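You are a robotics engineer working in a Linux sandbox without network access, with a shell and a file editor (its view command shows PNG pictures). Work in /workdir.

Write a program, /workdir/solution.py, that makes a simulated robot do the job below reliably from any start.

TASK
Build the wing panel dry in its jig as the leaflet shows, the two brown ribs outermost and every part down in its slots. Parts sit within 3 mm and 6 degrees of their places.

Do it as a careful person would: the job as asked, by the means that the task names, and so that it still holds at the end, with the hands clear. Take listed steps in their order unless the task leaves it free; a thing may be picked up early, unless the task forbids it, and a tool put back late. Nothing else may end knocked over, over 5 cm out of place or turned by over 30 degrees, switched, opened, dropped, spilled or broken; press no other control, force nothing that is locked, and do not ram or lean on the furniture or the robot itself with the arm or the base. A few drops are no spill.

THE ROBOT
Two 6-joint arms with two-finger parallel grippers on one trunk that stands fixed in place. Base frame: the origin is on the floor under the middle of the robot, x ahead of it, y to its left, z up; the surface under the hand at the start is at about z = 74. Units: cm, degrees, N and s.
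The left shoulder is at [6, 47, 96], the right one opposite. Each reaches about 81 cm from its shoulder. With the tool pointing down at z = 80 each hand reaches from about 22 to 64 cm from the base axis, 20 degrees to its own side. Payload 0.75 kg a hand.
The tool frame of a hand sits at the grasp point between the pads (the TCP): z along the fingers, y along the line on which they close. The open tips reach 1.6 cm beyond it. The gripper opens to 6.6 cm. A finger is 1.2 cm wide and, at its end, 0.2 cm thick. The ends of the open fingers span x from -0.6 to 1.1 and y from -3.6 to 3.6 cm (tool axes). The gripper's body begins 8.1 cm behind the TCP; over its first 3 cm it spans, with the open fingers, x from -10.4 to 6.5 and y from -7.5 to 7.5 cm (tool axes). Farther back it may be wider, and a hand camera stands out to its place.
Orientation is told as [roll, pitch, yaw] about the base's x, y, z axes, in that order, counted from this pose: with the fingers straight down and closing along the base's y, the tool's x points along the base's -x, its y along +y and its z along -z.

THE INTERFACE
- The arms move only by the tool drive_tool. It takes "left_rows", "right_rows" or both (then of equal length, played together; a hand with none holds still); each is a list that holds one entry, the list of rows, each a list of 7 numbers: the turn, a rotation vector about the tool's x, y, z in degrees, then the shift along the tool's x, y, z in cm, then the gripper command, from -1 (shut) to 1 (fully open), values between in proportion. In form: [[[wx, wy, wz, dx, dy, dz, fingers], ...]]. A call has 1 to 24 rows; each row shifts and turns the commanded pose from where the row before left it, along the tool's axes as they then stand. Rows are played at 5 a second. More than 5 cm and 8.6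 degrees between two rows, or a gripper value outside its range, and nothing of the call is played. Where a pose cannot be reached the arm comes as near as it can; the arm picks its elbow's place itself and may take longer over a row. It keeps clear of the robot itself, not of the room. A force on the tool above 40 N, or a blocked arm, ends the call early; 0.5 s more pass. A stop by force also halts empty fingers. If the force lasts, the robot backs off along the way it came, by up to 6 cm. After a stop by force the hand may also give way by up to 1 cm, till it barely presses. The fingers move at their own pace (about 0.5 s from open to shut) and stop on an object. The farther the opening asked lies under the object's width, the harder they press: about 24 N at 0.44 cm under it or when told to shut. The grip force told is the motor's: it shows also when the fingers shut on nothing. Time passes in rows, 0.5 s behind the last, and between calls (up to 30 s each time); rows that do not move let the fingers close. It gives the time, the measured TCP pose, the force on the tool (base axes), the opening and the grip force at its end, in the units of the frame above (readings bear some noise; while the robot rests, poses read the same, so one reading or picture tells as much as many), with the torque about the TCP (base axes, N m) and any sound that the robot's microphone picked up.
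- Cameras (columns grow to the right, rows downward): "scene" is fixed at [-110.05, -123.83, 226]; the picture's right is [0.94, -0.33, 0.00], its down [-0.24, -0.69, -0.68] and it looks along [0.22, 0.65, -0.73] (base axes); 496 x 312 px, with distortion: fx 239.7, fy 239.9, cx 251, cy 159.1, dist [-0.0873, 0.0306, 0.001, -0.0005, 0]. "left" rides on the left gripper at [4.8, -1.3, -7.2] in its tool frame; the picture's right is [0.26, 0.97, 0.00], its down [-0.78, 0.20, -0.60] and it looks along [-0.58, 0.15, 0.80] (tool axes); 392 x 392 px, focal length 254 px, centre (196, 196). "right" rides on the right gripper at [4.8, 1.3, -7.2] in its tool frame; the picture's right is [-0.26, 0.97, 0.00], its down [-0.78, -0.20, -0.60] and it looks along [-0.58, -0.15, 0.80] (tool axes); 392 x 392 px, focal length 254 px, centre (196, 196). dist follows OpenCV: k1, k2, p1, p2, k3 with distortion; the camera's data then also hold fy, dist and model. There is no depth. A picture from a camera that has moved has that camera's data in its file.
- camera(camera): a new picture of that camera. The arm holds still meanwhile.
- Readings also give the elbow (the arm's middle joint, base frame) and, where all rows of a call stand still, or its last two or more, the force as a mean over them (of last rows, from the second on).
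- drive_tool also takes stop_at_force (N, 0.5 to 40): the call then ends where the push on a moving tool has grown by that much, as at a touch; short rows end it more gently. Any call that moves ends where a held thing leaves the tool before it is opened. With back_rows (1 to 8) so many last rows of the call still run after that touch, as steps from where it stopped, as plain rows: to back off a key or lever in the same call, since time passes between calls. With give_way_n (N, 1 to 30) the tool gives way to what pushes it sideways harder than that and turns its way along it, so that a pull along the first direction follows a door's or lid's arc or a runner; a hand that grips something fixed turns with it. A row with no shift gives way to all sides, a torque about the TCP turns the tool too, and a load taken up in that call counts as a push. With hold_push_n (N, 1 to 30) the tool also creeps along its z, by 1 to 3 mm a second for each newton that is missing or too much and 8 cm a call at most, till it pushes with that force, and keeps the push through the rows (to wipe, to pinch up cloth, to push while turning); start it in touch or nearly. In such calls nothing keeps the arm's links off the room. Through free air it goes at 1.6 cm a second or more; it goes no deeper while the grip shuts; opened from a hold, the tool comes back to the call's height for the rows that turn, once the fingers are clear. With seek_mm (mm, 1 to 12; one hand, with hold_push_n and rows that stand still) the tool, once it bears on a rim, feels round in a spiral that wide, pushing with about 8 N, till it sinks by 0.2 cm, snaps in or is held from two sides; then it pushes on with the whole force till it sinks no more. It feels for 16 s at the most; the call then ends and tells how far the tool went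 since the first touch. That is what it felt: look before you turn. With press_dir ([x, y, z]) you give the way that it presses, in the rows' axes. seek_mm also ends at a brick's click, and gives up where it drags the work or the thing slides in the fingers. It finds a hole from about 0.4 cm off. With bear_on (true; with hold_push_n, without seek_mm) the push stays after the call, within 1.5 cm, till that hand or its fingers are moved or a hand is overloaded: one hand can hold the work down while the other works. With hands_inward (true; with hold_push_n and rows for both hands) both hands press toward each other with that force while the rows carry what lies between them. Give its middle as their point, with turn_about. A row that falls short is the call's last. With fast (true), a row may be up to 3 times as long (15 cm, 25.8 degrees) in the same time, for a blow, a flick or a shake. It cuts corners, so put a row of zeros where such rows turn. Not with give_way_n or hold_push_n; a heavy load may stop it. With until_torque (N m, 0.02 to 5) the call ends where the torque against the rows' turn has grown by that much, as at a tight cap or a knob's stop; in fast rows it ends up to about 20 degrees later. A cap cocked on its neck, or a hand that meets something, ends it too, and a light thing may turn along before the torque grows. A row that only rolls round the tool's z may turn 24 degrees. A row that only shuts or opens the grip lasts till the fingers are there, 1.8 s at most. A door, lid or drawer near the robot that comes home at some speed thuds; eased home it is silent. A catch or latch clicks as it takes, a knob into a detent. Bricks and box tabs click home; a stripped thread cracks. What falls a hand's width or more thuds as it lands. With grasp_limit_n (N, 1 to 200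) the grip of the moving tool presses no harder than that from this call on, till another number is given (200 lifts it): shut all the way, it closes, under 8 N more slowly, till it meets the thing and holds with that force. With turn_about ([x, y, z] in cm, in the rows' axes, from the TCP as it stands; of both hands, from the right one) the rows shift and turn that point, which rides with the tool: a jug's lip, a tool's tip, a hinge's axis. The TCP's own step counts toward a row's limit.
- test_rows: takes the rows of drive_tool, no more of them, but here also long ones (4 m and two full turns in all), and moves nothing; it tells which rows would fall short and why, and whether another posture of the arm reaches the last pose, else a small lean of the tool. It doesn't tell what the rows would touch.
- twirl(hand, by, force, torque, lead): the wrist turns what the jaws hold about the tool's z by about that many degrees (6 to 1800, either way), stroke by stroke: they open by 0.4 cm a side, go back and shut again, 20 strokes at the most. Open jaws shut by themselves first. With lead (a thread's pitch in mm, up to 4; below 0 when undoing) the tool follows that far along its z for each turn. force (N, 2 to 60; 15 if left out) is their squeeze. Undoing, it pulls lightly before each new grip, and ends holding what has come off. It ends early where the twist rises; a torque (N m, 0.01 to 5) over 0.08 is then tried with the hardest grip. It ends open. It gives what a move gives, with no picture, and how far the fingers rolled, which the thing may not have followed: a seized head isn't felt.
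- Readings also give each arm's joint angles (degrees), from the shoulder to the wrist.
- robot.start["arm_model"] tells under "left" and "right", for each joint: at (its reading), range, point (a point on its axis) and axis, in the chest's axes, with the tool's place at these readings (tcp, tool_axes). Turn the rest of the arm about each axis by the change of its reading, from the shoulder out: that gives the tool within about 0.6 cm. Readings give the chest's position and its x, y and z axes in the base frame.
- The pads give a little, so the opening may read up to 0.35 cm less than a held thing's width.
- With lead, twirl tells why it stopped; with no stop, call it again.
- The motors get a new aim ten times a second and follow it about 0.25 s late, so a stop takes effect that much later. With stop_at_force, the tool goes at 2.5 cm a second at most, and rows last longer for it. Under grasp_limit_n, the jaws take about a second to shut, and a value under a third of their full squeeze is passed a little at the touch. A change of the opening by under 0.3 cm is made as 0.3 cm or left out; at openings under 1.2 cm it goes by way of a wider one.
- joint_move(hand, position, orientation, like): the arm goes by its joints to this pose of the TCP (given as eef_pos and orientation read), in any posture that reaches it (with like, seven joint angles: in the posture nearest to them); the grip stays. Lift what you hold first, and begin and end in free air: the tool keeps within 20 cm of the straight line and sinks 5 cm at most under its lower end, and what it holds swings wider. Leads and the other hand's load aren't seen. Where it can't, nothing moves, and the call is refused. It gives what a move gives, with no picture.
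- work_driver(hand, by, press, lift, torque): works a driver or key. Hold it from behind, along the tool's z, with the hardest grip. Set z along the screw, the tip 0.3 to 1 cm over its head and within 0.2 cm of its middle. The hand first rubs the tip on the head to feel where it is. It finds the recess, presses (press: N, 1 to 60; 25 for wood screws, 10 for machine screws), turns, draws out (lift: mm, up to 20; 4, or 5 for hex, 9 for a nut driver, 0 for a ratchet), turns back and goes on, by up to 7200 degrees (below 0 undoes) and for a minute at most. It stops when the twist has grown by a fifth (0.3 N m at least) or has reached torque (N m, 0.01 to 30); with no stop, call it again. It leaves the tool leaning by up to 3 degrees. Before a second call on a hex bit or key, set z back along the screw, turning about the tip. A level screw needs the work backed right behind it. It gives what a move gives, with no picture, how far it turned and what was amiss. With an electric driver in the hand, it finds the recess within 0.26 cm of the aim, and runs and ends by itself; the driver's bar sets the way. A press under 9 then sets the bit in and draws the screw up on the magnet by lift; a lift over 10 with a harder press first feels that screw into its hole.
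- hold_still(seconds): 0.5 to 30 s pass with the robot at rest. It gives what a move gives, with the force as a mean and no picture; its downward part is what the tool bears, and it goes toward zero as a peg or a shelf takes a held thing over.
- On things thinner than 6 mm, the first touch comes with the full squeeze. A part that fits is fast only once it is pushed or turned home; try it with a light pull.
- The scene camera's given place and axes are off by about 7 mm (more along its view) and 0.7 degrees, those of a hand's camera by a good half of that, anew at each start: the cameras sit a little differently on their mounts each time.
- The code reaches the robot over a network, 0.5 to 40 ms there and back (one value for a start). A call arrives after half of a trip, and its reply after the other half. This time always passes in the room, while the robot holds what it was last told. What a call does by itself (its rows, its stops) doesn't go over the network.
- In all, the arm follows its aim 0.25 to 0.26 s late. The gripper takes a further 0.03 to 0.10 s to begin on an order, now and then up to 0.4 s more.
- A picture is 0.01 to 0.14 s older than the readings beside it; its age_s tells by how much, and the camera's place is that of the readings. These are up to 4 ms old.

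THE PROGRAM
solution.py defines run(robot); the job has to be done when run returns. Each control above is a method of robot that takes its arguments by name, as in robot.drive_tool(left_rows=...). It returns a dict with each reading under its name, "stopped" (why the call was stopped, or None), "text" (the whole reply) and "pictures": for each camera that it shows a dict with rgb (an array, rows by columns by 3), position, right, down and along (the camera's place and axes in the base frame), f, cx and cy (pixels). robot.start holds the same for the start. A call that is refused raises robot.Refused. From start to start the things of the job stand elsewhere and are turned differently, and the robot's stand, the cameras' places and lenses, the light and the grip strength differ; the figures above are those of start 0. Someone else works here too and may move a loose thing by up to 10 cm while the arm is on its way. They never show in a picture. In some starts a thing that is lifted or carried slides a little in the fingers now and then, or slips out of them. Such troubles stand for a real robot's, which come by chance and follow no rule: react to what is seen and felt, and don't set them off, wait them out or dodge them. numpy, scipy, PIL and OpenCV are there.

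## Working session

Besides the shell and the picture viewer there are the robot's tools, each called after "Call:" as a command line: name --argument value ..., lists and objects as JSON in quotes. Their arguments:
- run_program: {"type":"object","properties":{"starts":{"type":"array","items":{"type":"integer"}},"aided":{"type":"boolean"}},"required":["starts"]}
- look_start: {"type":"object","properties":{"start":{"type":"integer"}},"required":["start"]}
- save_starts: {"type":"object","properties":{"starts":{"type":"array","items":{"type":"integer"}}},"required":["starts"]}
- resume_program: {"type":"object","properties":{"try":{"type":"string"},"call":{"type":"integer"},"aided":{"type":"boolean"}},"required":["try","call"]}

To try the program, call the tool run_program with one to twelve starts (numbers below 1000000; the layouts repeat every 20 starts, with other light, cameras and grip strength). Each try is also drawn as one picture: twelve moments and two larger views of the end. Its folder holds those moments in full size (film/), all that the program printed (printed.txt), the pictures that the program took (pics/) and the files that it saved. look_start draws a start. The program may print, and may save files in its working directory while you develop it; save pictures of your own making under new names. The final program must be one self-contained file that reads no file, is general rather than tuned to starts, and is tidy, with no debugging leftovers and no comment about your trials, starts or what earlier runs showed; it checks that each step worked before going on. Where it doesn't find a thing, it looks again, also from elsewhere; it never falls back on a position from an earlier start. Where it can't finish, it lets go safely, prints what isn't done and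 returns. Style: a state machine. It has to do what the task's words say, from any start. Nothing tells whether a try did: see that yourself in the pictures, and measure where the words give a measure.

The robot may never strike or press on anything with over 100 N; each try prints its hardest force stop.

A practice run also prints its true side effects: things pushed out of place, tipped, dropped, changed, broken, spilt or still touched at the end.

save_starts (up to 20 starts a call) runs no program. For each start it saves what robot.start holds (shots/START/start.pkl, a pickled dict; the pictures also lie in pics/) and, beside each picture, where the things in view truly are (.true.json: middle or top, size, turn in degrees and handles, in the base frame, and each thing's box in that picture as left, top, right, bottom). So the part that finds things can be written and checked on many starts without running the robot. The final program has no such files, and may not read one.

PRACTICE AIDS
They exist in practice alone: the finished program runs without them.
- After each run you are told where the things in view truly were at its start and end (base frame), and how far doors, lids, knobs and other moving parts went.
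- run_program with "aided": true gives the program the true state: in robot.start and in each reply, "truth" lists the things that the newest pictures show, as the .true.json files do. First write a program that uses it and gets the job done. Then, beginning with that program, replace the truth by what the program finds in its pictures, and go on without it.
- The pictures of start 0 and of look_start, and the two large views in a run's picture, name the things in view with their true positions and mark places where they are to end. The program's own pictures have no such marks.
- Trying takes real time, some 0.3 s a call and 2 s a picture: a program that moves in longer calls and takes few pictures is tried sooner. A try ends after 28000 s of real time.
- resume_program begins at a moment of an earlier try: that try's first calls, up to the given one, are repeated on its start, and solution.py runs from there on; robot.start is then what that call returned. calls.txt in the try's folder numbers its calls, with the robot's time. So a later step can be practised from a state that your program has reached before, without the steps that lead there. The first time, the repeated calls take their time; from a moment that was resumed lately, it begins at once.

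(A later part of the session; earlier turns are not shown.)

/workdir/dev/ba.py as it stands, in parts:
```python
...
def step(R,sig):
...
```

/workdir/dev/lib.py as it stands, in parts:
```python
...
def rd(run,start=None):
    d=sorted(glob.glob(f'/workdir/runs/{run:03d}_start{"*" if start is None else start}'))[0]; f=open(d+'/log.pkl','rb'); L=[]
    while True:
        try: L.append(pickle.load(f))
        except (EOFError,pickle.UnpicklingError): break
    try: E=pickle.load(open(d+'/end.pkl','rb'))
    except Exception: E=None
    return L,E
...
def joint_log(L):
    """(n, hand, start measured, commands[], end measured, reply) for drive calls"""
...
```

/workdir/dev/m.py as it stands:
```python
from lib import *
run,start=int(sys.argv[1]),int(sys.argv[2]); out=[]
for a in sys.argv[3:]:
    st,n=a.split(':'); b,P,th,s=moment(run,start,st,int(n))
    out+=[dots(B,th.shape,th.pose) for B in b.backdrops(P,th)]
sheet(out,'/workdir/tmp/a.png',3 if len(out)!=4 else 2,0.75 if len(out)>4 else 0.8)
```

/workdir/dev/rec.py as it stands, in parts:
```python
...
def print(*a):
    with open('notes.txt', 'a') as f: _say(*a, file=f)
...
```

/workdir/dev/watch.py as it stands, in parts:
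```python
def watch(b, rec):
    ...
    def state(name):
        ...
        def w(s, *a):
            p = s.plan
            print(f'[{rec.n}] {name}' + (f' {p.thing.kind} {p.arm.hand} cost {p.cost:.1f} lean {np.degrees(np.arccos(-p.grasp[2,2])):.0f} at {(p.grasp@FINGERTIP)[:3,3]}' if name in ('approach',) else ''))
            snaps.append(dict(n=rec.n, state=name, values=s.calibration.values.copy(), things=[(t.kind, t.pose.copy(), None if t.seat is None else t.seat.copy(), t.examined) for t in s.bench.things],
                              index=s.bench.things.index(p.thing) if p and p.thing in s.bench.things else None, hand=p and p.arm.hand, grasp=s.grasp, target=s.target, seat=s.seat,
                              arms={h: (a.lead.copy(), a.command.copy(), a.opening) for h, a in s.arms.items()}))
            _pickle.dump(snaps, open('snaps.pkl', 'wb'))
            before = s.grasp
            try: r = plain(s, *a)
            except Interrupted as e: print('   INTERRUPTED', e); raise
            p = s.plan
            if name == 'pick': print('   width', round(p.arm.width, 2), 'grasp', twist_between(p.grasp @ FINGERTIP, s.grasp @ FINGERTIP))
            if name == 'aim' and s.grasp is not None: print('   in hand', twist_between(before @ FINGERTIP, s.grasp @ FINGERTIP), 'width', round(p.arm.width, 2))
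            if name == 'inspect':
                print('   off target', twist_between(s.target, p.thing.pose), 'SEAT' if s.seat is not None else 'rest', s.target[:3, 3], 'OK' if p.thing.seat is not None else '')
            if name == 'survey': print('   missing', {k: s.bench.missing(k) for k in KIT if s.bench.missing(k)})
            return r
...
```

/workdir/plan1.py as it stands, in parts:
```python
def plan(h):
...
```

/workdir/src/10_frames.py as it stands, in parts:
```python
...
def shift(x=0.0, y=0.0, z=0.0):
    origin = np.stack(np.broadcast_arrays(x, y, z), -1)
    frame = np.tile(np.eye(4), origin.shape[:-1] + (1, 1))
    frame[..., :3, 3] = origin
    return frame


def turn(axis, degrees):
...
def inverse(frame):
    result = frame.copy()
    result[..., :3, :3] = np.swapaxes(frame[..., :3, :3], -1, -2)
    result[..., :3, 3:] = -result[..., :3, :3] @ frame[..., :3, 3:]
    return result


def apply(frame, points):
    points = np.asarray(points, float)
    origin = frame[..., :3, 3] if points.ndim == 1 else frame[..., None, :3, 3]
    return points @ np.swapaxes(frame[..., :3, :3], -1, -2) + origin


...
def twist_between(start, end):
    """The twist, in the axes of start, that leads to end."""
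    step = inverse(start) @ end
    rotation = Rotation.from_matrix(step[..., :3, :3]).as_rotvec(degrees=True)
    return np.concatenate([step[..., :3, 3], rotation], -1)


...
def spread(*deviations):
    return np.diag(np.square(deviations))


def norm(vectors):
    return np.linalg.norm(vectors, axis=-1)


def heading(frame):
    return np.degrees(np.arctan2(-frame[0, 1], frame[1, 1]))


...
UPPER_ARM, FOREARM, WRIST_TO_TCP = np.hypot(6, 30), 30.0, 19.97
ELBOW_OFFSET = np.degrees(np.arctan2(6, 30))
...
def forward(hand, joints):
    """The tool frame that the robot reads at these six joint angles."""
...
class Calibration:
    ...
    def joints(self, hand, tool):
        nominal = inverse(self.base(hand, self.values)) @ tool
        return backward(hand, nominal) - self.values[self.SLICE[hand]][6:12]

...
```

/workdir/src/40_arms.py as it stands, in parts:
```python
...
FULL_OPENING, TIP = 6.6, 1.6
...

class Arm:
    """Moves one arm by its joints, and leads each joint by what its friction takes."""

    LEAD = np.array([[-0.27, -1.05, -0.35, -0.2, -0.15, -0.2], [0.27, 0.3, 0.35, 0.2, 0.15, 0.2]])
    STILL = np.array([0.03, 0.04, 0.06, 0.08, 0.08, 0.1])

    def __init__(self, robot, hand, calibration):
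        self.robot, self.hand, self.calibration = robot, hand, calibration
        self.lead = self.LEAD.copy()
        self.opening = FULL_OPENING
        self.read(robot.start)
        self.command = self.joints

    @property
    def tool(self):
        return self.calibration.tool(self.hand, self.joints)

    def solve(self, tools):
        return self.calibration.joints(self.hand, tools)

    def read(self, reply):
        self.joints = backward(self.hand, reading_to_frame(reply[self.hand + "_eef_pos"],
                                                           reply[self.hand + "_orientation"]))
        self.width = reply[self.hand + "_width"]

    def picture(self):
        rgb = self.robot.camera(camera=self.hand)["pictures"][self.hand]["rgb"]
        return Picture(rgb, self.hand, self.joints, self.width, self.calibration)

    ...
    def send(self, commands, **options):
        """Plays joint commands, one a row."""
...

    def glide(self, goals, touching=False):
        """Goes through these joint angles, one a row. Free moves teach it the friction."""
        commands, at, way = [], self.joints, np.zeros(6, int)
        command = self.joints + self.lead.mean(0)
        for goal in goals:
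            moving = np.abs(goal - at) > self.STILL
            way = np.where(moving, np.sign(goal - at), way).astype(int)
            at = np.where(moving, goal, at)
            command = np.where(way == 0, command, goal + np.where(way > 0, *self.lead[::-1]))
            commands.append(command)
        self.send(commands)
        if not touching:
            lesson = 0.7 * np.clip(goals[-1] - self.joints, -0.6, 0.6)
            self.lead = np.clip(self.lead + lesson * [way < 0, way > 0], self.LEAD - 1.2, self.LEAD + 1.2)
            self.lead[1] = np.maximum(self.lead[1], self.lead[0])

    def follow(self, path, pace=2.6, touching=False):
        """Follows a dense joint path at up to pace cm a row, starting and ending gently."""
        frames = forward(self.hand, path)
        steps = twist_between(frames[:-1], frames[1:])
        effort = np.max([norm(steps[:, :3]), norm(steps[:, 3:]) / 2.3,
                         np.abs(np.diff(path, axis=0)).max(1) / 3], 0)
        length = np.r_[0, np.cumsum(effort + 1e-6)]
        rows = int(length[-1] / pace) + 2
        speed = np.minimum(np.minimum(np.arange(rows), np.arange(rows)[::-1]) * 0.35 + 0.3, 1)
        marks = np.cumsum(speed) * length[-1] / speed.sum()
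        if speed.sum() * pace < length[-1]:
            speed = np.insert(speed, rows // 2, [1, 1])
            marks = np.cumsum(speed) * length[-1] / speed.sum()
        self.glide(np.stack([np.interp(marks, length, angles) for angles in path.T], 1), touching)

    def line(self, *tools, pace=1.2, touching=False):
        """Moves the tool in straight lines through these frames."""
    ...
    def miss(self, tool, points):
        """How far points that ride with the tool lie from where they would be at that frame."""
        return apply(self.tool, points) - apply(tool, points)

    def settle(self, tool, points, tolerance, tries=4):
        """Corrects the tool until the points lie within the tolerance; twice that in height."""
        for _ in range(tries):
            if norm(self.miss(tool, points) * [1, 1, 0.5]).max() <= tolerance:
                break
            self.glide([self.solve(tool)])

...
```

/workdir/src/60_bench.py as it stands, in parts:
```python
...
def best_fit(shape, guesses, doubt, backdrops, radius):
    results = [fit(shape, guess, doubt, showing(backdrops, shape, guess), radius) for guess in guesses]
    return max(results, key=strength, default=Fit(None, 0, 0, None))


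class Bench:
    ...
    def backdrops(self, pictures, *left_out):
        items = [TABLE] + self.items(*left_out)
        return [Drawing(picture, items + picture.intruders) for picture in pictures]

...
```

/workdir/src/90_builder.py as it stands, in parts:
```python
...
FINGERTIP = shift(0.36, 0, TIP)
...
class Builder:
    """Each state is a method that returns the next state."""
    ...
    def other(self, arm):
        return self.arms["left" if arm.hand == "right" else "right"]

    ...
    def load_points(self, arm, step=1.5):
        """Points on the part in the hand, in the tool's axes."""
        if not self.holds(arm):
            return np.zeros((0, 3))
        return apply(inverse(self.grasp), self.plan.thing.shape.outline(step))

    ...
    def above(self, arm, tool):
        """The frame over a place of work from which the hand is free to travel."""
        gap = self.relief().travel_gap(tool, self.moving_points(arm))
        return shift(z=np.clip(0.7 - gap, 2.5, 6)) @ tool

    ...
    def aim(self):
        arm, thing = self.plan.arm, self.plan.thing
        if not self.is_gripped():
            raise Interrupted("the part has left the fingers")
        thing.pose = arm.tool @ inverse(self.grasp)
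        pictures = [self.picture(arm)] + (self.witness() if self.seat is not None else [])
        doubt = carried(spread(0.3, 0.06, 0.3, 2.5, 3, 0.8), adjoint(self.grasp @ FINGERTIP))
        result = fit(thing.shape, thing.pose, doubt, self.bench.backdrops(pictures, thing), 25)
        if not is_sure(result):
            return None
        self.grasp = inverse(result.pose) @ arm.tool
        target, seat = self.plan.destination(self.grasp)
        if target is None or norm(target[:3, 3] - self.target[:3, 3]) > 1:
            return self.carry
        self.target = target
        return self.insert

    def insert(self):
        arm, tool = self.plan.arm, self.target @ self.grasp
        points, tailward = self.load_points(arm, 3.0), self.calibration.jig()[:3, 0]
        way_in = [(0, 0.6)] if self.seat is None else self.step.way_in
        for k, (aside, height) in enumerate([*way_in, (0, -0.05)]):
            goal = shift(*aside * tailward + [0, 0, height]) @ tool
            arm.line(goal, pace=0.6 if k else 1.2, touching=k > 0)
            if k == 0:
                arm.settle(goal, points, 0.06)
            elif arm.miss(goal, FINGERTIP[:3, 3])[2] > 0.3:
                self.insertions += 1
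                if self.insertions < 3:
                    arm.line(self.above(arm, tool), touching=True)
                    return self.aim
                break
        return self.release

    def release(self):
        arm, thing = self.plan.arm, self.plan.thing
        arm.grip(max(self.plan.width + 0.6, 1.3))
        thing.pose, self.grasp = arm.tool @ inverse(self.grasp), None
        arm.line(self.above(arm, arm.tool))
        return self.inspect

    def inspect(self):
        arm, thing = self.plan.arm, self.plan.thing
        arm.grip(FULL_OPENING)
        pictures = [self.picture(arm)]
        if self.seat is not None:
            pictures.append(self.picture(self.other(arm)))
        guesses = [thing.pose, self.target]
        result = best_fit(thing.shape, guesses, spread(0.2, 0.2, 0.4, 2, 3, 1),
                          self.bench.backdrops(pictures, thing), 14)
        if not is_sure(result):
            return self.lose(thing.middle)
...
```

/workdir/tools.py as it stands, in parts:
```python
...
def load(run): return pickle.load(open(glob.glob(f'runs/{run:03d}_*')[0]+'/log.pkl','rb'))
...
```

```bash
cd /workdir && cat tools.py | head -60; cat > dev/t1.py <<'EOF'
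from lib import *
O=pickle.load(open('/workdir/runs/013_start2/exp.pkl','rb'))
for j in range(6):
    R=[(c[-1],q) for t,c,q in O if t==j]; c=np.array([r[0] for r in R]); q=np.array([r[1] for r in R])
    print('J',j+1,'cmd-meas',' '.join(f'{v:.2f}' for v in (c-q)[:,j]))
    print('    others drift',np.ptp(q,axis=0))
EOF
cd dev; python3 t1.py
```

```text
import cv2, numpy as np, pickle, json, glob
def up(p,out,s=3,rot=False,crop=None):
    im=cv2.imread(p) if isinstance(p,str) else p
    if crop: im=im[crop[1]:crop[3],crop[0]:crop[2]]
    if rot: im=im[::-1,::-1]
    cv2.imwrite(out,cv2.resize(im,None,fx=s,fy=s,interpolation=cv2.INTER_CUBIC))
def sheet(ims,out,cols=4,s=1.0):
    ims=[cv2.imread(i) if isinstance(i,str) else i for i in ims]
    ims=[cv2.resize(i,None,fx=s,fy=s,interpolation=cv2.INTER_CUBIC if s>1 else cv2.INTER_AREA) for i in ims]
    h=max(i.shape[0] for i in ims); w=max(i.shape[1] for i in ims)
    rows=(len(ims)+cols-1)//cols
    o=np.zeros((rows*h,cols*w,3),np.uint8)
    for k,i in enumerate(ims): o[(k//cols)*h:(k//cols)*h+i.shape[0],(k%cols)*w:(k%cols)*w+i.shape[1]]=i
    cv2.imwrite(out,o)
def zoom(im,box,s=4,gamma=1.0,grid=20):
    x0,y0,x1,y1=box
    c=im[y0:y1,x0:x1]
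    c=(255*(c/255.)**gamma).astype(np.uint8)
    c=cv2.resize(c,None,fx=s,fy=s,interpolation=cv2.INTER_CUBIC)
    for x in range((x0//grid+1)*grid,x1,grid):
        X=int((x-x0+0.5)*s); cv2.line(c,(X,0),(X,6),(0,255,255),1); cv2.putText(c,str(x),(X-12,18),0,0.4,(0,255,255),1)
    for y in range((y0//grid+1)*grid,y1,grid):
        Y=int((y-y0+0.5)*s); cv2.line(c,(0,Y),(6,Y),(0,255,255),1); cv2.putText(c,str(y),(8,Y+4),0,0.4,(0,255,255),1)
    return c
def load(run): return pickle.load(open(glob.glob(f'runs/{run:03d}_*')[0]+'/log.pkl','rb'))
def bgr(l): return l['pic']['rgb'][:,:,::-1].copy()
def plot(series,w=500,h=300,title=''):
    im=np.full((h,w,3),255,np.uint8); X=np.concatenate([s[0] for s in series]); Y=np.concatenate([s[1] for s in series])
    x0,x1,y0,y1=X.min(),X.max()+1e-9,Y.min(),Y.max()+1e-9
    f=lambda x,y:(int(35+(x-x0)/(x1-x0)*(w-45)),int(h-20-(y-y0)/(y1-y0)*(h-40)))
    for v in np.linspace(y0,y1,5): cv2.line(im,f(x0,v),f(x1,v),(220,220,220)); cv2.putText(im,f'{v:.2f}',(0,f(x0,v)[1]),0,0.35,(0,0,0))
    for v in np.linspace(x0,x1,5): cv2.putText(im,f'{v:.1f}',(f(v,y0)[0]-10,h-5),0,0.35,(0,0,0))
    for (x,y),c in zip(series,[(200,0,0),(0,0,220),(0,150,0),(0,140,200),(160,0,160),(90,90,90)]*5):
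        P=[f(a,b) for a,b in zip(x,y)]
        for a,b in zip(P,P[1:]): cv2.line(im,a,b,c,1,cv2.LINE_AA)
        for a in P: cv2.circle(im,a,1,c,-1)
    cv2.putText(im,title,(40,12),0,0.45,(0,0,0)); return im
J 1 cmd-meas 0.01 0.17 0.25 0.40 0.43 0.26 0.41 0.44 0.39 0.43 0.34 0.38 0.21 0.05 -0.05 -0.20 -0.36 -0.38 -0.42 -0.44 -0.35 -0.25 -0.35 -0.33 -0.37 -0.28 -0.30 -0.43 -0.46 -0.37 -0.38 -0.26 -0.24 -0.31 -0.17 -0.01 0.12 0.13 0.24 0.38 0.31 0.29 0.25 0.34 0.22 0.31
    others drift [2.64 0.4  0.73 0.58 1.02 0.47]
J 2 cmd-meas -1.17 -1.01 -0.85 -0.70 -0.61 -0.44 -0.47 -0.31 -0.23 -0.41 -0.53 -0.58 -0.73 -0.86 -0.97 -1.20 -1.32 -1.45 -1.57 -1.74 -1.90 -2.05 -2.19 -2.32 -2.44 -2.52 -2.03 -2.13 -2.15 -2.24 -2.37 -1.92 -2.04 -2.21 -2.06 -1.95 -1.79 -1.57 -1.48 -1.20 -1.07 -0.94 -0.83 -0.70 -0.61 -0.55
    others drift [0.07 1.8  0.79 0.42 1.02 0.16]
J 3 cmd-meas -0.49 -0.68 -0.82 -0.71 -0.61 -0.37 -0.29 -0.68 -0.41 -0.41 -0.35 -0.10 -0.29 -0.40 -0.54 -0.07 -0.19 -0.39 -0.52 -0.09 -0.31 -0.40 -0.04 -0.25 -0.24 -0.48 -0.68 -0.28 -0.41 -0.55 -0.67 -0.68 -0.73 -0.97 -0.99 -0.84 -0.66 -0.41 -0.54 -0.32 -0.18 -0.03 -0.05 -0.09 -0.03 -0.42
    others drift [0.08 0.24 2.61 0.57 1.17 0.24]
J 4 cmd-meas 0.32 0.49 0.06 0.21 0.17 0.08 0.23 0.38 0.07 0.22 0.37 0.53 0.38 0.24 0.09 -0.06 -0.23 -0.06 -0.23 -0.38 0.20 -0.03 -0.11 0.05 -0.17 0.40 0.30 0.08 -0.07 0.09 -0.06 -0.22 0.30 0.04 0.19 0.34 0.22 0.38 0.32 0.40 0.55 0.09 0.24 0.18 0.33 0.48
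    others drift [0.07 0.18 0.58 2.93 0.56 0.37]
J 5 cmd-meas 0.29 0.37 0.62 0.38 0.31 0.11 0.05 0.31 0.65 -0.12 -0.03 0.12 0.30 0.19 -0.02 -0.20 0.05 -0.10 -0.11 -0.32 -0.09 -0.14 -0.28 -0.47 -0.62 -0.11 -0.26 -0.57 -0.44 -0.55 0.03 0.01 -0.21 -0.20 -0.05 0.24 -0.17 -0.19 -0.07 0.11 -0.36 -0.05 0.10 -0.37 -0.23 -0.09
    others drift [0.06 0.19 0.95 0.52 3.12 0.21]
J 6 cmd-meas 0.13 0.16 0.29 0.38 0.34 0.49 0.63 0.79 0.53 0.35 0.37 0.33 0.16 0.02 -0.18 -0.33 -0.27 -0.32 -0.48 -0.46 -0.61 -0.54 -0.58 -0.53 -0.68 -0.66 -0.21 -0.13 -0.27 -0.47 -0.58 -0.74 -0.89 0.07 0.17 0.32 0.50 0.49 0.64 0.80 0.06 0.16 -0.01 0.14 0.31 0.47
    others drift [0.07 0.14 0.55 0.43 0.89 3.1 ]
```

```bash
cd /workdir && cat > dev/t1.py <<'EOF'
from lib import *
O=pickle.load(open('/workdir/runs/013_start2/exp.pkl','rb'))
L,E=rd(13,2); J=joint_log(L)
for n,h,q0,Q,q1,r in J[1:30]:
    Tc=forward(h,Q[-1]); T=forward(h,q1); t=twist_between(Tc,T)
    print(n,Q[-1]-q1,np.delete(r['right_joint angles'],2)-q1, r['right_joint angles'][2],'|',T[:3,3]-Tc[:3,3],T[:3,:3]@t[3:],round(r['clock'],2))
print(J[5][5]['text'])
EOF
cd dev; python3 t1.py
```

```text
4 [ 0.01 -1.64 -0.73  0.27 -0.21 -0.2 ] [ 0.    0.13 -0.18 -0.07  0.03 -0.01] 0.0 | [-0.42 -0.49 -2.03] [-1.89  1.81 -0.11] 5.5
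5 [ 0.17 -1.62 -0.74  0.23  0.05 -0.18] [ 0.01  0.15 -0.19 -0.1   0.09  0.01] 0.0 | [-0.25 -0.54 -2.  ] [-1.69  1.62 -0.3 ] 6.2
6 [ 0.25 -1.61 -0.64  0.2  -0.26 -0.25] [-0.06  0.06 -0.18  0.06  0.08 -0.06] 0.0 | [-0.24 -0.62 -1.95] [-1.79  1.81 -0.41] 6.9
7 [ 0.4  -1.63 -0.54  0.11 -0.29 -0.14] [ 0.03  0.04 -0.09 -0.03  0.05  0.05] 0.0 | [-0.14 -0.68 -1.91] [-1.7   1.81 -0.46] 7.7
8 [ 0.43 -1.58 -0.6   0.11 -0.27 -0.15] [ 0.02  0.08 -0.15 -0.03  0.07  0.04] 0.0 | [-0.12 -0.71 -1.9 ] [-1.7   1.8  -0.51] 8.4
9 [ 0.26 -1.58 -0.59  0.31 -0.05 -0.25] [ 0.    0.09 -0.14 -0.02  0.09 -0.05] 0.0 | [-0.13 -0.59 -1.89] [-1.7   1.5  -0.42] 9.2
10 [ 0.41 -1.6  -0.55  0.16 -0.09 -0.2 ] [-0.    0.07 -0.1  -0.07  0.05 -0.  ] 0.0 | [-0.06 -0.66 -1.88] [-1.61  1.6  -0.55] 9.9
11 [ 0.44 -1.55 -0.55  0.17 -0.13 -0.23] [-0.02  0.11 -0.2   0.03  0.01 -0.03] 0.0 | [-0.04 -0.68 -1.84] [-1.61  1.6  -0.6 ] 10.7
12 [ 0.39 -1.54 -0.6   0.06  0.11 -0.18] [-0.02  0.13 -0.25 -0.07  0.15  0.01] 0.0 | [-0.05 -0.58 -1.84] [-1.41  1.5  -0.57] 11.4
13 [ 0.43 -1.61 -0.55 -0.02  0.19 -0.15] [ 0.07  0.06 -0.1  -0.06  0.03  0.04] 0.0 | [-0.   -0.57 -1.87] [-1.32  1.5  -0.62] 12.3
14 [ 0.34 -1.65 -0.46  0.08 -0.08 -0.14] [ 0.03  0.02 -0.   -0.06 -0.04  0.05] 0.0 | [-0.09 -0.56 -1.87] [-1.52  1.58 -0.45] 13.2
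15 [ 0.38 -1.57 -0.6  -0.02  0.21 -0.2 ] [ 0.02  0.1  -0.15 -0.05  0.05 -0.01] 0.0 | [-0.04 -0.54 -1.86] [-1.32  1.49 -0.62] 14.0
16 [ 0.21 -1.54 -0.63 -0.01  0.22 -0.23] [-0.    0.12 -0.18 -0.05  0.06 -0.03] 0.0 | [-0.17 -0.43 -1.85] [-1.32  1.49 -0.47] 14.7
17 [ 0.05 -1.58 -0.54 -0.    0.02 -0.14] [-0.01  0.08  0.01 -0.04 -0.04 -0.05] 0.0 | [-0.3  -0.35 -1.85] [-1.42  1.59 -0.2 ] 15.4
18 [-0.05 -1.47 -0.73 -0.12  0.11  0.16] [ 0.04  0.1  -0.17 -0.06  0.05  0.05] 0.0 | [-0.43 -0.27 -1.83] [-1.32  1.59  0.15] 16.1
19 [-0.2  -1.51 -0.62 -0.05 -0.04  0.21] [ 0.04  0.06 -0.17 -0.08  0.    0.11] 0.0 | [-0.52 -0.19 -1.82] [-1.42  1.59  0.4 ] 17.0
20 [-0.36 -1.52 -0.62  0.15  0.21  0.13] [ 0.03  0.05 -0.07  0.01 -0.05  0.03] 0.0 | [-0.53 -0.08 -1.83] [-1.41  1.3   0.49] 17.7
21 [-0.38 -1.53 -0.58  0.16  0.19  0.05] [ 0.06  0.03 -0.02  0.03 -0.07 -0.06] 0.0 | [-0.53 -0.05 -1.82] [-1.41  1.3   0.44] 18.4
22 [-0.42 -1.5  -0.61  0.21 -0.24  0.15] [-0.03  0.07 -0.06 -0.03 -0.    0.04] 0.0 | [-0.67 -0.14 -1.83] [-1.72  1.59  0.65] 19.1
23 [-0.44 -1.45 -0.68  0.21 -0.21  0.08] [-0.    0.11 -0.13 -0.02  0.03 -0.03] 0.0 | [-0.7  -0.14 -1.82] [-1.71  1.59  0.6 ] 19.9
24 [-0.35 -1.43 -0.64  0.21 -0.27  0.1 ] [ 0.03  0.14 -0.19 -0.02  0.07 -0.01] 0.0 | [-0.64 -0.19 -1.78] [-1.71  1.6   0.55] 20.6
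25 [-0.25 -1.49 -0.22  0.06 -0.52  0.15] [-0.01  0.07  0.03 -0.08 -0.08  0.05] 0.0 | [-0.53 -0.15 -1.61] [-1.5   1.61  0.5 ] 21.3
26 [-0.35 -1.51 -0.15  0.07 -0.56  0.1 ] [ 0.04  0.06 -0.    0.03 -0.02 -0.01] 0.0 | [-0.58 -0.07 -1.59] [-1.5   1.61  0.55] 22.0
27 [-0.33 -1.43 -0.31 -0.02 -0.26  0.01] [ 0.01  0.14 -0.16  0.04  0.08 -0.09] 0.0 | [-0.55 -0.04 -1.58] [-1.29  1.52  0.38] 22.8
28 [-0.37 -1.42 -0.33 -0.1  -0.34  0.16] [ 0.02  0.14 -0.18 -0.04  0.1   0.05] 0.0 | [-0.62 -0.01 -1.59] [-1.29  1.62  0.55] 23.5
29 [-0.28 -1.42 -0.34 -0.11 -0.34  0.2 ] [ 0.06  0.15 -0.19 -0.05  0.1   0.09] 0.0 | [-0.57 -0.08 -1.59] [-1.28  1.62  0.5 ] 24.2
30 [-0.3  -1.35 -0.43 -0.08 -0.45  0.12] [-0.01  0.21 -0.28 -0.02  0.19  0.02] 0.0 | [-0.63 -0.11 -1.58] [-1.38  1.72  0.47] 24.9
31 [-0.43 -1.38 -0.36 -0.08 -0.49  0.13] [ 0.    0.18 -0.21 -0.02  0.15  0.02] 0.0 | [-0.71 -0.   -1.57] [-1.38  1.73  0.62] 25.7
32 [-0.46 -1.39 -0.76  0.07  0.46 -0.04] [ 0.02  0.17 -0.21 -0.06  0.1  -0.04] 0.0 | [-0.58  0.05 -1.77] [-1.17  1.24  0.37] 26.5
clock: 8.4
left_eef_pos: [41.08, 26.02, 99.6]
left_orientation: [0.6, 1.2, -0.1]
left_wrist_force: [-2.2, -0.4, -1.1]
left_torque: [0.02, -0.02, 0.01]
left_width: 6.61
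left_finger_force: 0.0
left_joint angles: [30.8, 11.3, 0.0, 87.7, 0.1, 82.4, 30.6]
left_elbow: [16.11, 40.99, 124.3]
right_eef_pos: [45.63, -7.95, 87.36]
right_orientation: [0.7, -11.3, 90.1]
right_wrist_force: [-1.4, -1.5, -1.2]
right_torque: [-0.06, 0.0, -0.02]
right_width: 6.61
right_finger_force: 0.1
right_joint angles: [41.4, 41.0, 0.0, 64.0, 9.6, 68.3, -51.8]
right_elbow: [24.12, -31.01, 114.71]
right joints allow a turn about the tool's z of: [220.0, -120.0]
chest position: [-0.01, -0.02, 95.99]
chest axes: [[1.0, 0.0, 0.0], [0.0, 1.0, 0.0], [0.0, 0.0, 1.0]]
```

```bash
cd /workdir/dev && python3 fric.py && cat > t1.py <<'EOF'
from lib import *
D=pickle.load(open('/workdir/tmp/fric.pkl','rb'))
def load(hand,q):
    Q=q+np.r_[np.eye(6),-np.eye(6)]*0.5
    z=apply(forward(hand,Q),[[0,0,-WRIST_TO_TCP],[-1,0,-11]])[...,2]
    e=UPPER_ARM*np.cos(np.radians(Q[:,1]+ELBOW_OFFSET))
    U=np.c_[e,z]
    return (U[:6]-U[6:])*57.3/100
for d in D: d['g']=load(d['h'],d['q1'])
for j in range(6):
  for name,sel in(('fast',lambda v:v>=0.5),('slow',lambda v:v<0.5)):
    X=[];Y=[]
    for d in D:
        Q=d['Q'][:,j]; mv=d['q1'][j]-d['q0'][j]; dq=np.diff(Q)[-3:]
        if not((dq>0.02).all() or (dq<-0.02).all()) or mv*np.sign(dq[-1])<(0.08 if d['run']==13 else 0.4) or not sel(abs(dq[-1]) if len(Q)>2 else abs(mv)): continue
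        X.append((np.sign(dq[-1]),d['g'][j])); Y.append(Q[-1]-d['q1'][j])
    s=np.array([x[0] for x in X]); G=np.array([x[1] for x in X]); Y=np.array(Y); g=G@[0.8,1,1.2]
    A=np.c_[s,g,s*abs(g)] if j in(1,2) else np.c_[s,g]
    c=np.linalg.lstsq(A,Y,rcond=None)[0]; print('J',j+1,name,len(Y),c,'rms',np.std(Y-A@c).round(3),'mean g',abs(g).mean().round(2), 'mean res',(Y-A@c).mean().round(2))
EOF
python3 t1.py
```

```text
1277
J 1 fast 594 [0.25 0.  ] rms 0.148 mean g 0.0 mean res 0.02
J 1 slow 346 [0.3 0. ] rms 0.117 mean g 0.0 mean res 0.01
J 2 fast 375 [0.13 0.93 0.51] rms 0.207 mean g 1.05 mean res 0.0
J 2 slow 515 [0.12 0.94 0.46] rms 0.213 mean g 1.15 mean res -0.0
J 3 fast 457 [0.28 0.94 0.36] rms 0.385 mean g 0.63 mean res 0.0
J 3 slow 460 [ 0.46  0.89 -0.13] rms 0.341 mean g 0.63 mean res -0.0
J 4 fast 571 [0.21 4.9 ] rms 0.217 mean g 0.04 mean res 0.02
J 4 slow 244 [0.1 4.8] rms 0.144 mean g 0.03 mean res 0.02
J 5 fast 409 [0.15 2.25] rms 0.258 mean g 0.02 mean res 0.03
J 5 slow 339 [0.09 1.69] rms 0.234 mean g 0.02 mean res 0.01
J 6 fast 791 [0.35 4.49] rms 0.271 mean g 0.0 mean res 0.04
J 6 slow 142 [0.25 6.06] rms 0.226 mean g 0.0 mean res -0.02
```

```bash
cd /workdir && python3 - <<'EOF'
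import re
s=open('src/40_arms.py').read()
a=s.index('class Arm:'); b=s.index('    @property\n    def tool')
s=s[:a]+'''def weight_torques(hand, joints):
    """What the arm's own weight asks of each joint, in units of its full stretch."""
    nearby = joints + 0.5 * np.r_[np.eye(6), -np.eye(6)]
    heights = apply(forward(hand, nearby), [[0, 0, -WRIST_TO_TCP], [-1, 0, -11]])[..., 2]
    energy = heights @ [1, 1.2] + 0.8 * UPPER_ARM * np.cos(np.radians(nearby[:, 1] + ELBOW_OFFSET))
    return np.degrees(energy[:6] - energy[6:]) / 100


class Arm:
    """Moves one arm by its joints, and leads each joint by what its load and friction take."""

    SOFTNESS = np.array([0, 0.94, 0.92, 4.8, 2.0, 5.0])
    FRICTION = np.array([0.3, 0.12, 0.2, 0.15, 0.12, 0.3])
    LOAD_FRICTION = np.array([0, 0.48, 0.28, 0, 0, 0])
    STILL = np.array([0.03, 0.06, 0.06, 0.08, 0.08, 0.1])

    def __init__(self, robot, hand, calibration):
        self.robot, self.hand, self.calibration = robot, hand, calibration
        self.trim = np.zeros((2, 6))
        self.opening = FULL_OPENING
        self.read(robot.start)
        self.command = self.joints

'''+s[b:]
a=s.index('    def glide('); b=s.index('    def follow(')
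s=s[:a]+'''    def lead(self, joints):
        """How far each command must lie from its joint to turn it backward, and forward."""
        load = weight_torques(self.hand, joints)
        friction = self.FRICTION + self.LOAD_FRICTION * np.abs(load)
        return self.SOFTNESS * load + [-friction, friction] + self.trim

    def glide(self, goals, touching=False):
        """Goes through these joint angles, one a row. Free moves teach it the friction."""
        commands, at, way = [], self.joints, np.zeros(6)
        for goal in goals:
            moving = np.abs(goal - at) > self.STILL
            way, at = np.where(moving, np.sign(goal - at), way), np.where(moving, goal, at)
            back, forth = self.lead(goal)
            commands.append(np.where(way, goal, at) + (back + forth + way * (forth - back)) / 2)
        self.send(commands)
        if not touching:
            lesson = 0.25 * np.clip(goals[-1] - self.joints, -0.4, 0.4)
            self.trim = np.clip(0.97 * self.trim + lesson * [way < 0, way > 0], -0.6, 0.6)

'''+s[b:]
a=s.index('    def settle(')
s=s[:a]+'''    def settle(self, tool, points, tolerance, tries=5):
        """Corrects the tool until the points lie within the tolerance of their places, seen from
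        above. The shoulder, which sticks the most, stays as it is if the height allows."""
        for _ in range(tries):
            if norm(self.miss(tool, points) * [1, 1, 0.25]).max() <= tolerance:
                break
            goals = self.solve(shift(z=np.linspace(-0.15, 0.25, 17)) @ tool)
            self.glide([goals[np.abs(goals[:, 1] - self.joints[1]).argmin()]])

    def grip(self, opening):
        """Sets the fingers, with the joints let slack."""
        slack = self.joints + self.lead(self.joints).mean(0)
        self.send([slack])
        self.opening = opening
        self.send([slack] * 2)


'''
open('src/40_arms.py','w').write(s)

s=open('src/90_builder.py').read()
a=s.index('    def insert('); b=s.index('    def release(')
s=s[:a]+'''    def insert(self):
        arm, tool = self.plan.arm, self.target @ self.grasp
        points, tailward = self.load_points(arm, 3.0), self.calibration.jig()[:3, 0]
        way_in = [(0, 0.6)] if self.seat is None else self.step.way_in
        entry, *goals = [shift(*aside * tailward + [0, 0, height]) @ tool
                         for aside, height in [*way_in, (0, -0.3)]]
        arm.line(shift(z=0.5) @ entry)
        arm.settle(shift(z=0.5) @ entry, points, 0.15, 2)
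        arm.line(entry, pace=0.6)
        arm.settle(entry, points, 0.08)
        for goal in goals:
            if not self.lower(goal, 0.65 if goal is goals[-1] else 0.35):
                self.insertions += 1
                if self.insertions < 3:
                    arm.line(self.above(arm, tool), touching=True)
                    return self.aim
                break
        return self.release

    def lower(self, goal, allowance):
        """Lowers the part to a frame, and feels about for the way if it stays too high."""
        arm, jig = self.plan.arm, self.calibration.jig()
        about = shift(*apply(goal @ inverse(self.grasp), self.plan.thing.shape.centre)) @ turn("z", heading(jig))
        swing = np.degrees(1 / max(self.plan.thing.length / 2, 6))
        arm.line(goal, pace=0.6, touching=True)
        for reach in (0.15, 0.25, 0.35):
            for x, y, yaw in ((1, 1, 0), (-1, -1, 0), (1, -1, 0), (-1, 1, 0), (0, 0, 1), (0, 0, -1)):
                if arm.miss(goal, FINGERTIP[:3, 3])[2] < allowance:
                    return True
                aside = about @ shift(x * reach, y * reach) @ turn("z", yaw * reach * swing) @ inverse(about)
                arm.line(aside @ goal, pace=0.3, touching=True)
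        return False

'''+s[b:]
open('src/90_builder.py','w').write(s)
s=open('dev/watch.py').read().replace('a.lead.copy()','a.trim.copy()'); open('dev/watch.py','w').write(s)
EOF
cat > tmp/loose.py <<'EOF'

def is_sure(result): return result.score > (0.3 if LOOSE[0] else 0.15) and result.count > 30
LOOSE=[True]
_choose=Builder.choose
def choose(self): LOOSE[0]=False; return _choose(self)
Builder.choose=choose
def inspect(self):
    arm, thing = self.plan.arm, self.plan.thing
    arm.grip(FULL_OPENING)
    pictures = [self.picture(arm)]
    if self.seat is not None: pictures.append(self.picture(self.other(arm)))
    result = best_fit(thing.shape, [self.target], spread(0.2, 0.2, 0.4, 2, 3, 1), self.bench.backdrops(pictures, thing), 14)
    thing.pose = self.target; thing.seat = self.seat
    return self.choose
Builder.inspect=inspect
EOF
sed -i 's/spread(0.3, 0.06, 0.3, 2.5, 3, 0.8), adjoint(self.grasp/spread(0.2, 0.04, 0.2, 0.8, 2, 0.4), adjoint(self.grasp/' src/90_builder.py
./mk dev tmp/loose.py
```

```text
1915 solution.py
```

Call:
run_program --starts '[2]' --aided true

```text
start 2: the program ran to its end; ended at 1107 s after 645 calls; force stops 0; side effects: none; picture: runs/014_start2/film.png
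truly, at the start (base frame, cm): main spar middle [34.7, 4.9, 76.0], turned -87.0 degrees; rear spar middle [30.7, 4.7, 75.5], turned -87.0 degrees; end rib middle [50.0, 32.7, 76.1], turned -87.0 degrees; foam core rib middle [49.6, 39.7, 76.1], turned -87.0 degrees; foam core rib middle [49.8, 36.2, 76.1], turned -87.0 degrees; foam core rib middle [50.2, 29.2, 76.1], turned -87.0 degrees; foam core rib middle [50.4, 25.7, 76.1], turned -87.0 degrees; foam core rib middle [50.8, 18.7, 76.1], turned -87.0 degrees; end rib middle [50.6, 22.2, 76.1], turned -87.0 degrees; servo mount middle [33.8, 32.5, 75.5], turned -20.0 degrees; servo mount middle [36.3, 42.0, 75.5], turned -17.0 degrees; carbon tube middle [48.4, -27.3, 75.9], turned 2.0 degrees; spruce stringer middle [48.6, -31.2, 75.8], turned 2.0 degrees; leading edge strip middle [48.7, -36.0, 76.5], turned 2.0 degrees; trailing edge strip middle [56.1, -49.3, 74.6], turned -1.0 degrees; spar holder middle [32.7, 4.8, 74.8], turned -87.0 degrees
truly, at the end (base frame, cm): main spar middle [47.2, -3.5, 77.6], turned -90.0 degrees; rear spar middle [54.7, -3.5, 77.1], turned -90.0 degrees; end rib middle [50.3, -18.5, 77.7], turned -90.0 degrees; foam core rib middle [50.3, -13.5, 77.7], turned -90.0 degrees; foam core rib middle [50.2, -8.5, 77.7], turned -90.0 degrees; foam core rib middle [50.2, -3.5, 77.7], turned -90.0 degrees; foam core rib middle [50.2, 6.6, 77.7], turned -90.0 degrees; foam core rib middle [50.2, 1.5, 77.7], turned -90.0 degrees; end rib middle [50.2, 11.5, 77.7], turned -90.0 degrees; servo mount middle [51.0, 4.0, 77.7], turned -90.0 degrees; servo mount middle [51.1, -10.9, 77.7], turned -90.0 degrees; carbon tube middle [45.2, -3.4, 78.4], turned -90.0 degrees; spruce stringer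 middle [48.6, -31.4, 75.8], turned 1.0 degrees; leading edge strip middle [48.7, -36.1, 76.5], turned 2.0 degrees; trailing edge strip middle [56.1, -49.3, 74.6], turned -1.0 degrees; strip holder middle [48.7, -35.6, 75.0], turned -88.0 degrees
truly, parts that move: blue mailer left inner wall turns from 90 (shut) to 0 (open) degrees: 0 at the start, 0 to 0 on the way, 0 at the end; blue mailer left wall top turns from 90 (shut) to 0 (open) degrees: 0 at the start, 0 to 0 on the way, 0 at the end; blue mailer left outer wall turns from 90 (shut) to 0 (open) degrees: -0 at the start, -0 to -0 on the way, -0 at the end; blue mailer left back ear turns from 90 (shut) to 0 (open) degrees: 0 at the start, 0 to 0 on the way, 0 at the end; blue mailer left front ear turns from 90 (shut) to 0 (open) degrees: -0 at the start, -0 to -0 on the way, -0 at the end; blue mailer front wall turns from 90 (shut) to 0 (open) degrees: 0 at the start, 0 to 0 on the way, 0 at the end
seated 12 troubles 0 calls 645 clock 1107.3 cpu 103
```

```bash
cd /workdir && grep -v ' miss ' runs/014_start2/notes.txt | grep -v -E '\] (pick|carry|release)' | cut -c1-110 | tail -130; awk '/insert/{print} /miss/{c++} /\] (release|aim)/{print c; c=0}' runs/014_start2/notes.txt | tr '\n' ' '
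```

```text
[233] insert
[242] inspect
   fit 0.32 291 [ 0.15 -0.01 -0.11 -0.58  0.19  0.13]
   off target [0. 0. 0. 0. 0. 0.] SEAT [ 49.92 -19.35  76.15] OK
[246] approach foam rib left cost 0.7 lean 12 at [1.35 0.   1.08]
   fit 0.61 259 [ 0.01 -0.05  0.14 -2.8   0.53  0.28]
   width 0.49 grasp [-0.15  0.    0.1   0.   -0.14 -0.  ]
[259] aim
   fit 0.32 264 [-0.08 -0.01  0.01  0.27 -0.81 -0.25]
   in hand [ 0.09 -0.02  0.04 -0.22 -0.81 -0.3 ] width 0.49
[262] insert
[277] inspect
   fit 0.46 336 [ 0.04 -0.02 -0.22 -0.02  0.09 -0.23]
   off target [0. 0. 0. 0. 0. 0.] SEAT [50.32  5.65 76.15] OK
[281] approach foam rib left cost 1.6 lean 24 at [1.35 0.   1.16]
   fit 0.59 271 [-0.01  0.08 -0.01  0.11 -1.11  0.12]
   width 0.49 grasp [-0.1  -0.    0.03  0.   -0.19 -0.  ]
[295] aim
   fit 0.32 252 [ 0.   -0.02 -0.01  0.14  1.46 -0.19]
   in hand [-0.01 -0.03 -0.05 -0.05  1.46 -0.23] width 0.49
[299] insert
[307] inspect
   fit 0.47 303 [-0.14 -0.22 -0.24 -3.06  0.22  0.54]
   off target [0. 0. 0. 0. 0. 0.] SEAT [50.24  0.65 76.15] OK
[311] approach foam rib left cost 5.3 lean 0 at [1.35 0.   1.  ]
   fit 0.68 218 [-0.07  0.09  0.16 -0.03  0.57  0.05]
   width 0.49 grasp [ 0.13  0.   -0.03  0.   -0.07  0.  ]
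[327] aim
   fit 0.38 150 [ 0.07  0.05 -0.5  -2.02 -2.25 -0.49]
   in hand [ 0.01 -0.09 -0.45 -2.02  2.25 -0.48] width 0.49
[328] insert
[335] inspect
   fit 0.63 217 [-0.23 -0.11  0.23  0.01  0.87  0.47]
   off target [0. 0. 0. 0. 0. 0.] rest [31.    2.   74.42] 
[338] approach foam rib right cost 0.2 lean 12 at [1.35 0.   1.08]
   fit 0.68 279 [-0.2  -0.18  0.18  0.03  0.5   0.44]
   width 0.49 grasp [ 0.02  0.    0.07  0.    0.17 -0.  ]
[355] aim
   fit 0.28 244 [-0.03 -0.03  0.04 -0.17 -1.14 -0.04]
   in hand [ 0.04 -0.03  0.07  0.18 -1.14  0.  ] width 0.49
[359] insert
[377] inspect
   fit 0.38 357 [ 0.08  0.1  -0.13  0.16  0.1  -0.01]
   off target [0. 0. 0. 0. 0. 0.] SEAT [ 50.   -14.35  76.15] OK
[381] approach foam rib left cost 5.4 lean 0 at [1.35 0.   1.  ]
   fit 0.66 214 [-0.05  0.07  0.16 -0.15  0.57  0.07]
   width 0.49 grasp [-0.01  0.   -0.13  0.   -0.17  0.  ]
[395] aim
   fit 0.37 150 [ 0.07  0.06 -0.47 -1.54 -2.17 -0.43]
   in hand [ 0.01 -0.09 -0.42 -1.54  2.17 -0.43] width 0.49
[396] insert
[402] inspect
   fit 0.62 216 [-0.   -0.02  0.2   0.03  0.76  0.61]
   off target [0. 0. 0. 0. 0. 0.] rest [31.    2.   74.42] 
[405] approach foam rib right cost 0.3 lean 12 at [1.35 0.   1.08]
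   fit 0.68 272 [ 0.04 -0.04  0.16  0.01  0.38  0.61]
   width 0.49 grasp [ 0.17  0.    0.03  0.    0.14 -0.  ]
[423] aim
   fit 0.31 228 [-0.01 -0.03  0.25  0.02  0.01 -0.06]
   in hand [-0.04 -0.03  0.24 -0.01  0.01 -0.06] width 0.49
[427] insert
[437] inspect
   fit 0.47 328 [ 0.02  0.23 -0.05  4.02  0.81 -0.68]
   off target [0. 0. 0. 0. 0. 0.] SEAT [50.08 -9.35 76.15] OK
[441] approach foam rib left cost 5.9 lean 0 at [1.35 0.   1.  ]
   fit 0.66 212 [-0.04  0.09  0.2  -0.18  0.58  0.17]
   width 0.49 grasp [-0.09  0.   -0.25  0.   -0.2   0.  ]
[455] aim
   fit 0.36 152 [ 0.02  0.03 -0.29 -1.06 -1.44 -0.19]
   in hand [-0.02 -0.06 -0.25 -1.06  1.44 -0.19] width 0.49
[456] insert
[462] inspect
   fit 0.59 220 [0.11 0.01 0.23 0.05 0.8  0.28]
   off target [0. 0. 0. 0. 0. 0.] rest [31.    4.   74.42] 
[465] approach foam rib right cost 0.8 lean 24 at [1.35 0.   1.16]
   fit 0.67 280 [ 0.14 -0.04  0.21  0.07 -0.38  0.04]
   width 0.49 grasp [ 0.14  0.   -0.09  0.   -0.09 -0.  ]
[482] aim
   fit 0.3 244 [ 0.13 -0.01 -0.02  0.09  0.12 -0.04]
   in hand [-0.11 -0.01 -0.07 -0.07  0.12 -0.07] width 0.49
[485] insert
[498] inspect
   fit 0.43 332 [-0.01  0.02 -0.18 -2.34  0.67  0.45]
   off target [0. 0. 0. 0. 0. 0.] SEAT [50.16 -4.35 76.15] OK
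[502] approach servo mount left cost 0.9 lean 24 at [-1.    0.    1.26]
   fit 0.53 307 [-0.05  0.09  0.04  0.32 -0.25  0.14]
   width 1.13 grasp [ 0.07  0.   -0.09  0.    0.23  0.  ]
[517] aim
   fit 0.26 333 [-0.03  0.04 -0.07  0.69 -1.45  0.11]
   in hand [-0.1  -0.02 -0.06  0.68  1.45 -0.18] width 1.13
[520] insert
[528] inspect
   fit 0.41 223 [ 0.15  0.16 -0.07  2.55 -0.69  0.9 ]
   off target [0. 0. 0. 0. 0. 0.] SEAT [51.03  3.14 76.15] OK
[532] approach servo mount left cost 5.4 lean 0 at [-1.   0.   1.1]
   fit 0.55 291 [ 0.02  0.05  0.12  0.18  0.31 -0.06]
   width 1.13 grasp [ 0.02  0.   -0.05  0.   -0.05  0.  ]
[545] aim
   fit 0.46 212 [-0.02  0.    0.02 -0.67  0.04 -0.18]
   in hand [-0.02 -0.02  0.03 -0.67 -0.04 -0.18] width 1.13
[546] insert
[552] inspect
   fit 0.52 315 [-0.14 -0.06  0.19  0.19 -0.03 -0.04]
   off target [0. 0. 0. 0. 0. 0.] rest [33.    2.   74.42] 
[555] approach servo mount right cost 0.2 lean 12 at [-1.    0.    1.18]
   fit 0.61 299 [-0.07 -0.13  0.19  0.26  0.21 -0.44]
   width 1.13 grasp [ 0.05 -0.    0.22 -0.   -0.1   0.  ]
[573] aim
   fit 0.46 322 [ 0.06 -0.02  0.05 -0.24 -0.46 -0.11]
   in hand [-0.06 -0.01  0.03  0.26 -0.46 -0.06] width 1.13
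[577] insert
[587] inspect
   fit 0.26 322 [ 0.11  0.1  -0.12  0.94  0.32 -1.34]
   off target [0. 0. 0. 0. 0. 0.] SEAT [ 50.79 -11.86  76.15] OK
[591] examine
[597] approach carbon tube right cost 0.2 lean 0 at [0.   2.5  0.15]
   fit 0.51 175 [ 0.09  0.08 -0.13  0.28  0.14 -0.01]
   width 0.87 grasp [ 0.03 -0.    0.04  0.    0.11  0.  ]
[607] aim
   fit 0.56 176 [-0.01 -0.    0.26 -0.79 -0.15 -0.12]
   in hand [-0.   -0.01  0.22 -0.15 -0.79 -0.12] width 0.87
[610] insert
[622] inspect
   fit 0.58 240 [-0.04  0.23 -0.19 -0.    2.6   0.15]
   off target [0. 0. 0. 0. 0. 0.] SEAT [45.07 -4.27 77.81] OK
[626] examine
[631] approach stringer right cost 0.8 lean 12 at [-0.   -2.5   0.13]
   fit 0.43 290 [ 0.13  0.59  0.91  1.09  0.4  -0.22]
   INTERRUPTED the fingers missed the part
[645] recover
5 [85] insert 11 5 [125] insert 20 8 [173] insert 5 3 [199] insert 8 6 [233] insert 6 5 [262] insert 12 6 [299] insert 5 6 [328] insert 4 5 [359] insert 15 5 [396] insert 3 6 [427] insert 7 5 [456] insert 3 5 [485] insert 10 5 [520] insert 5 5 [546] insert 3 6 [577] insert 7 3 [610] insert 9 
```

View /workdir/runs/014_start2/film.png

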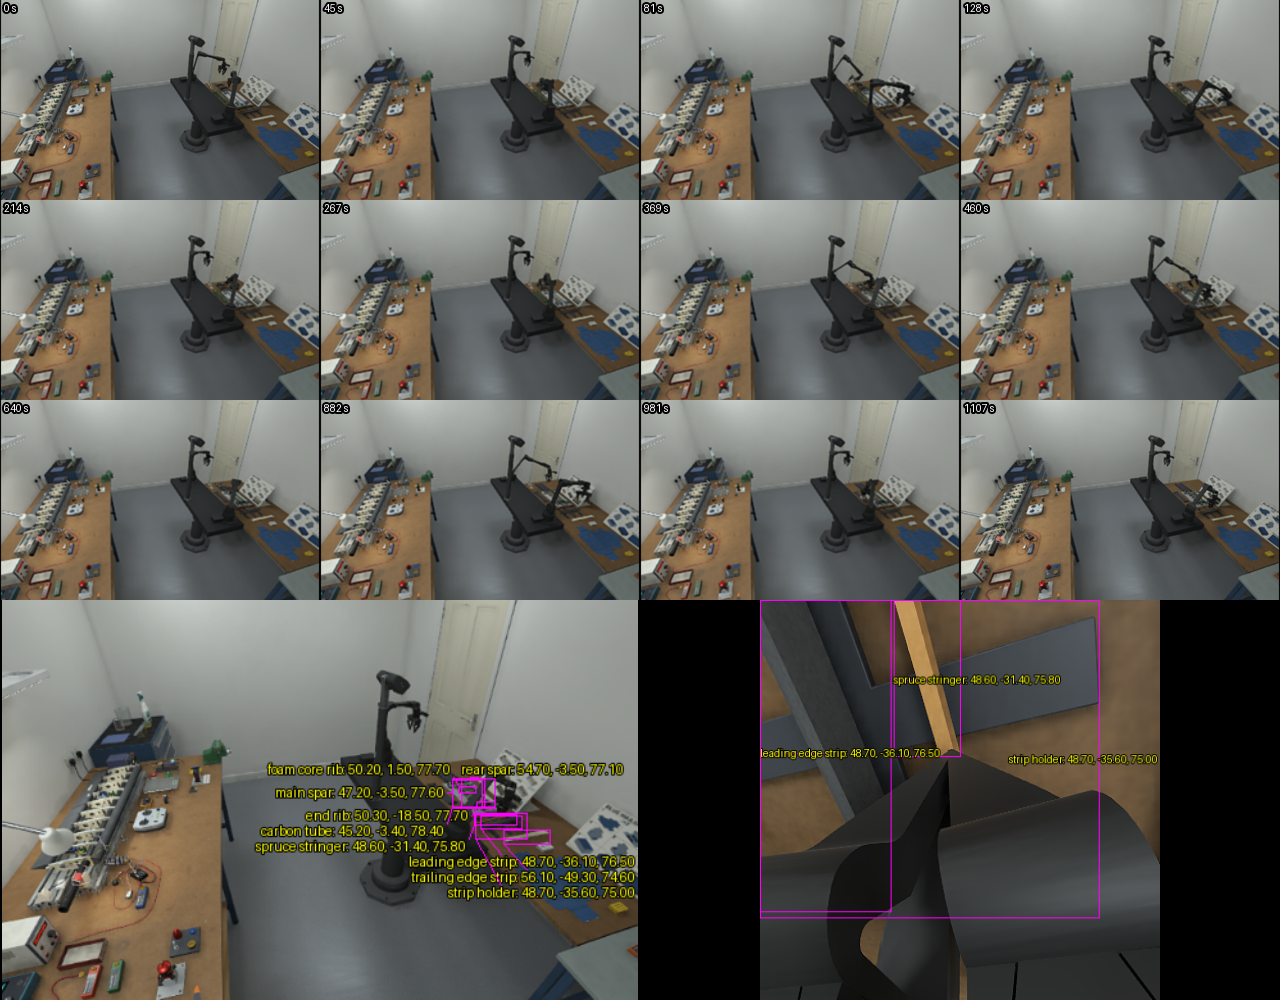

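```bash
cd /workdir && python3 dev/m.py 14 2 approach:631 approach:311 aim:327 inspect:335
```

```text
(no output)
```

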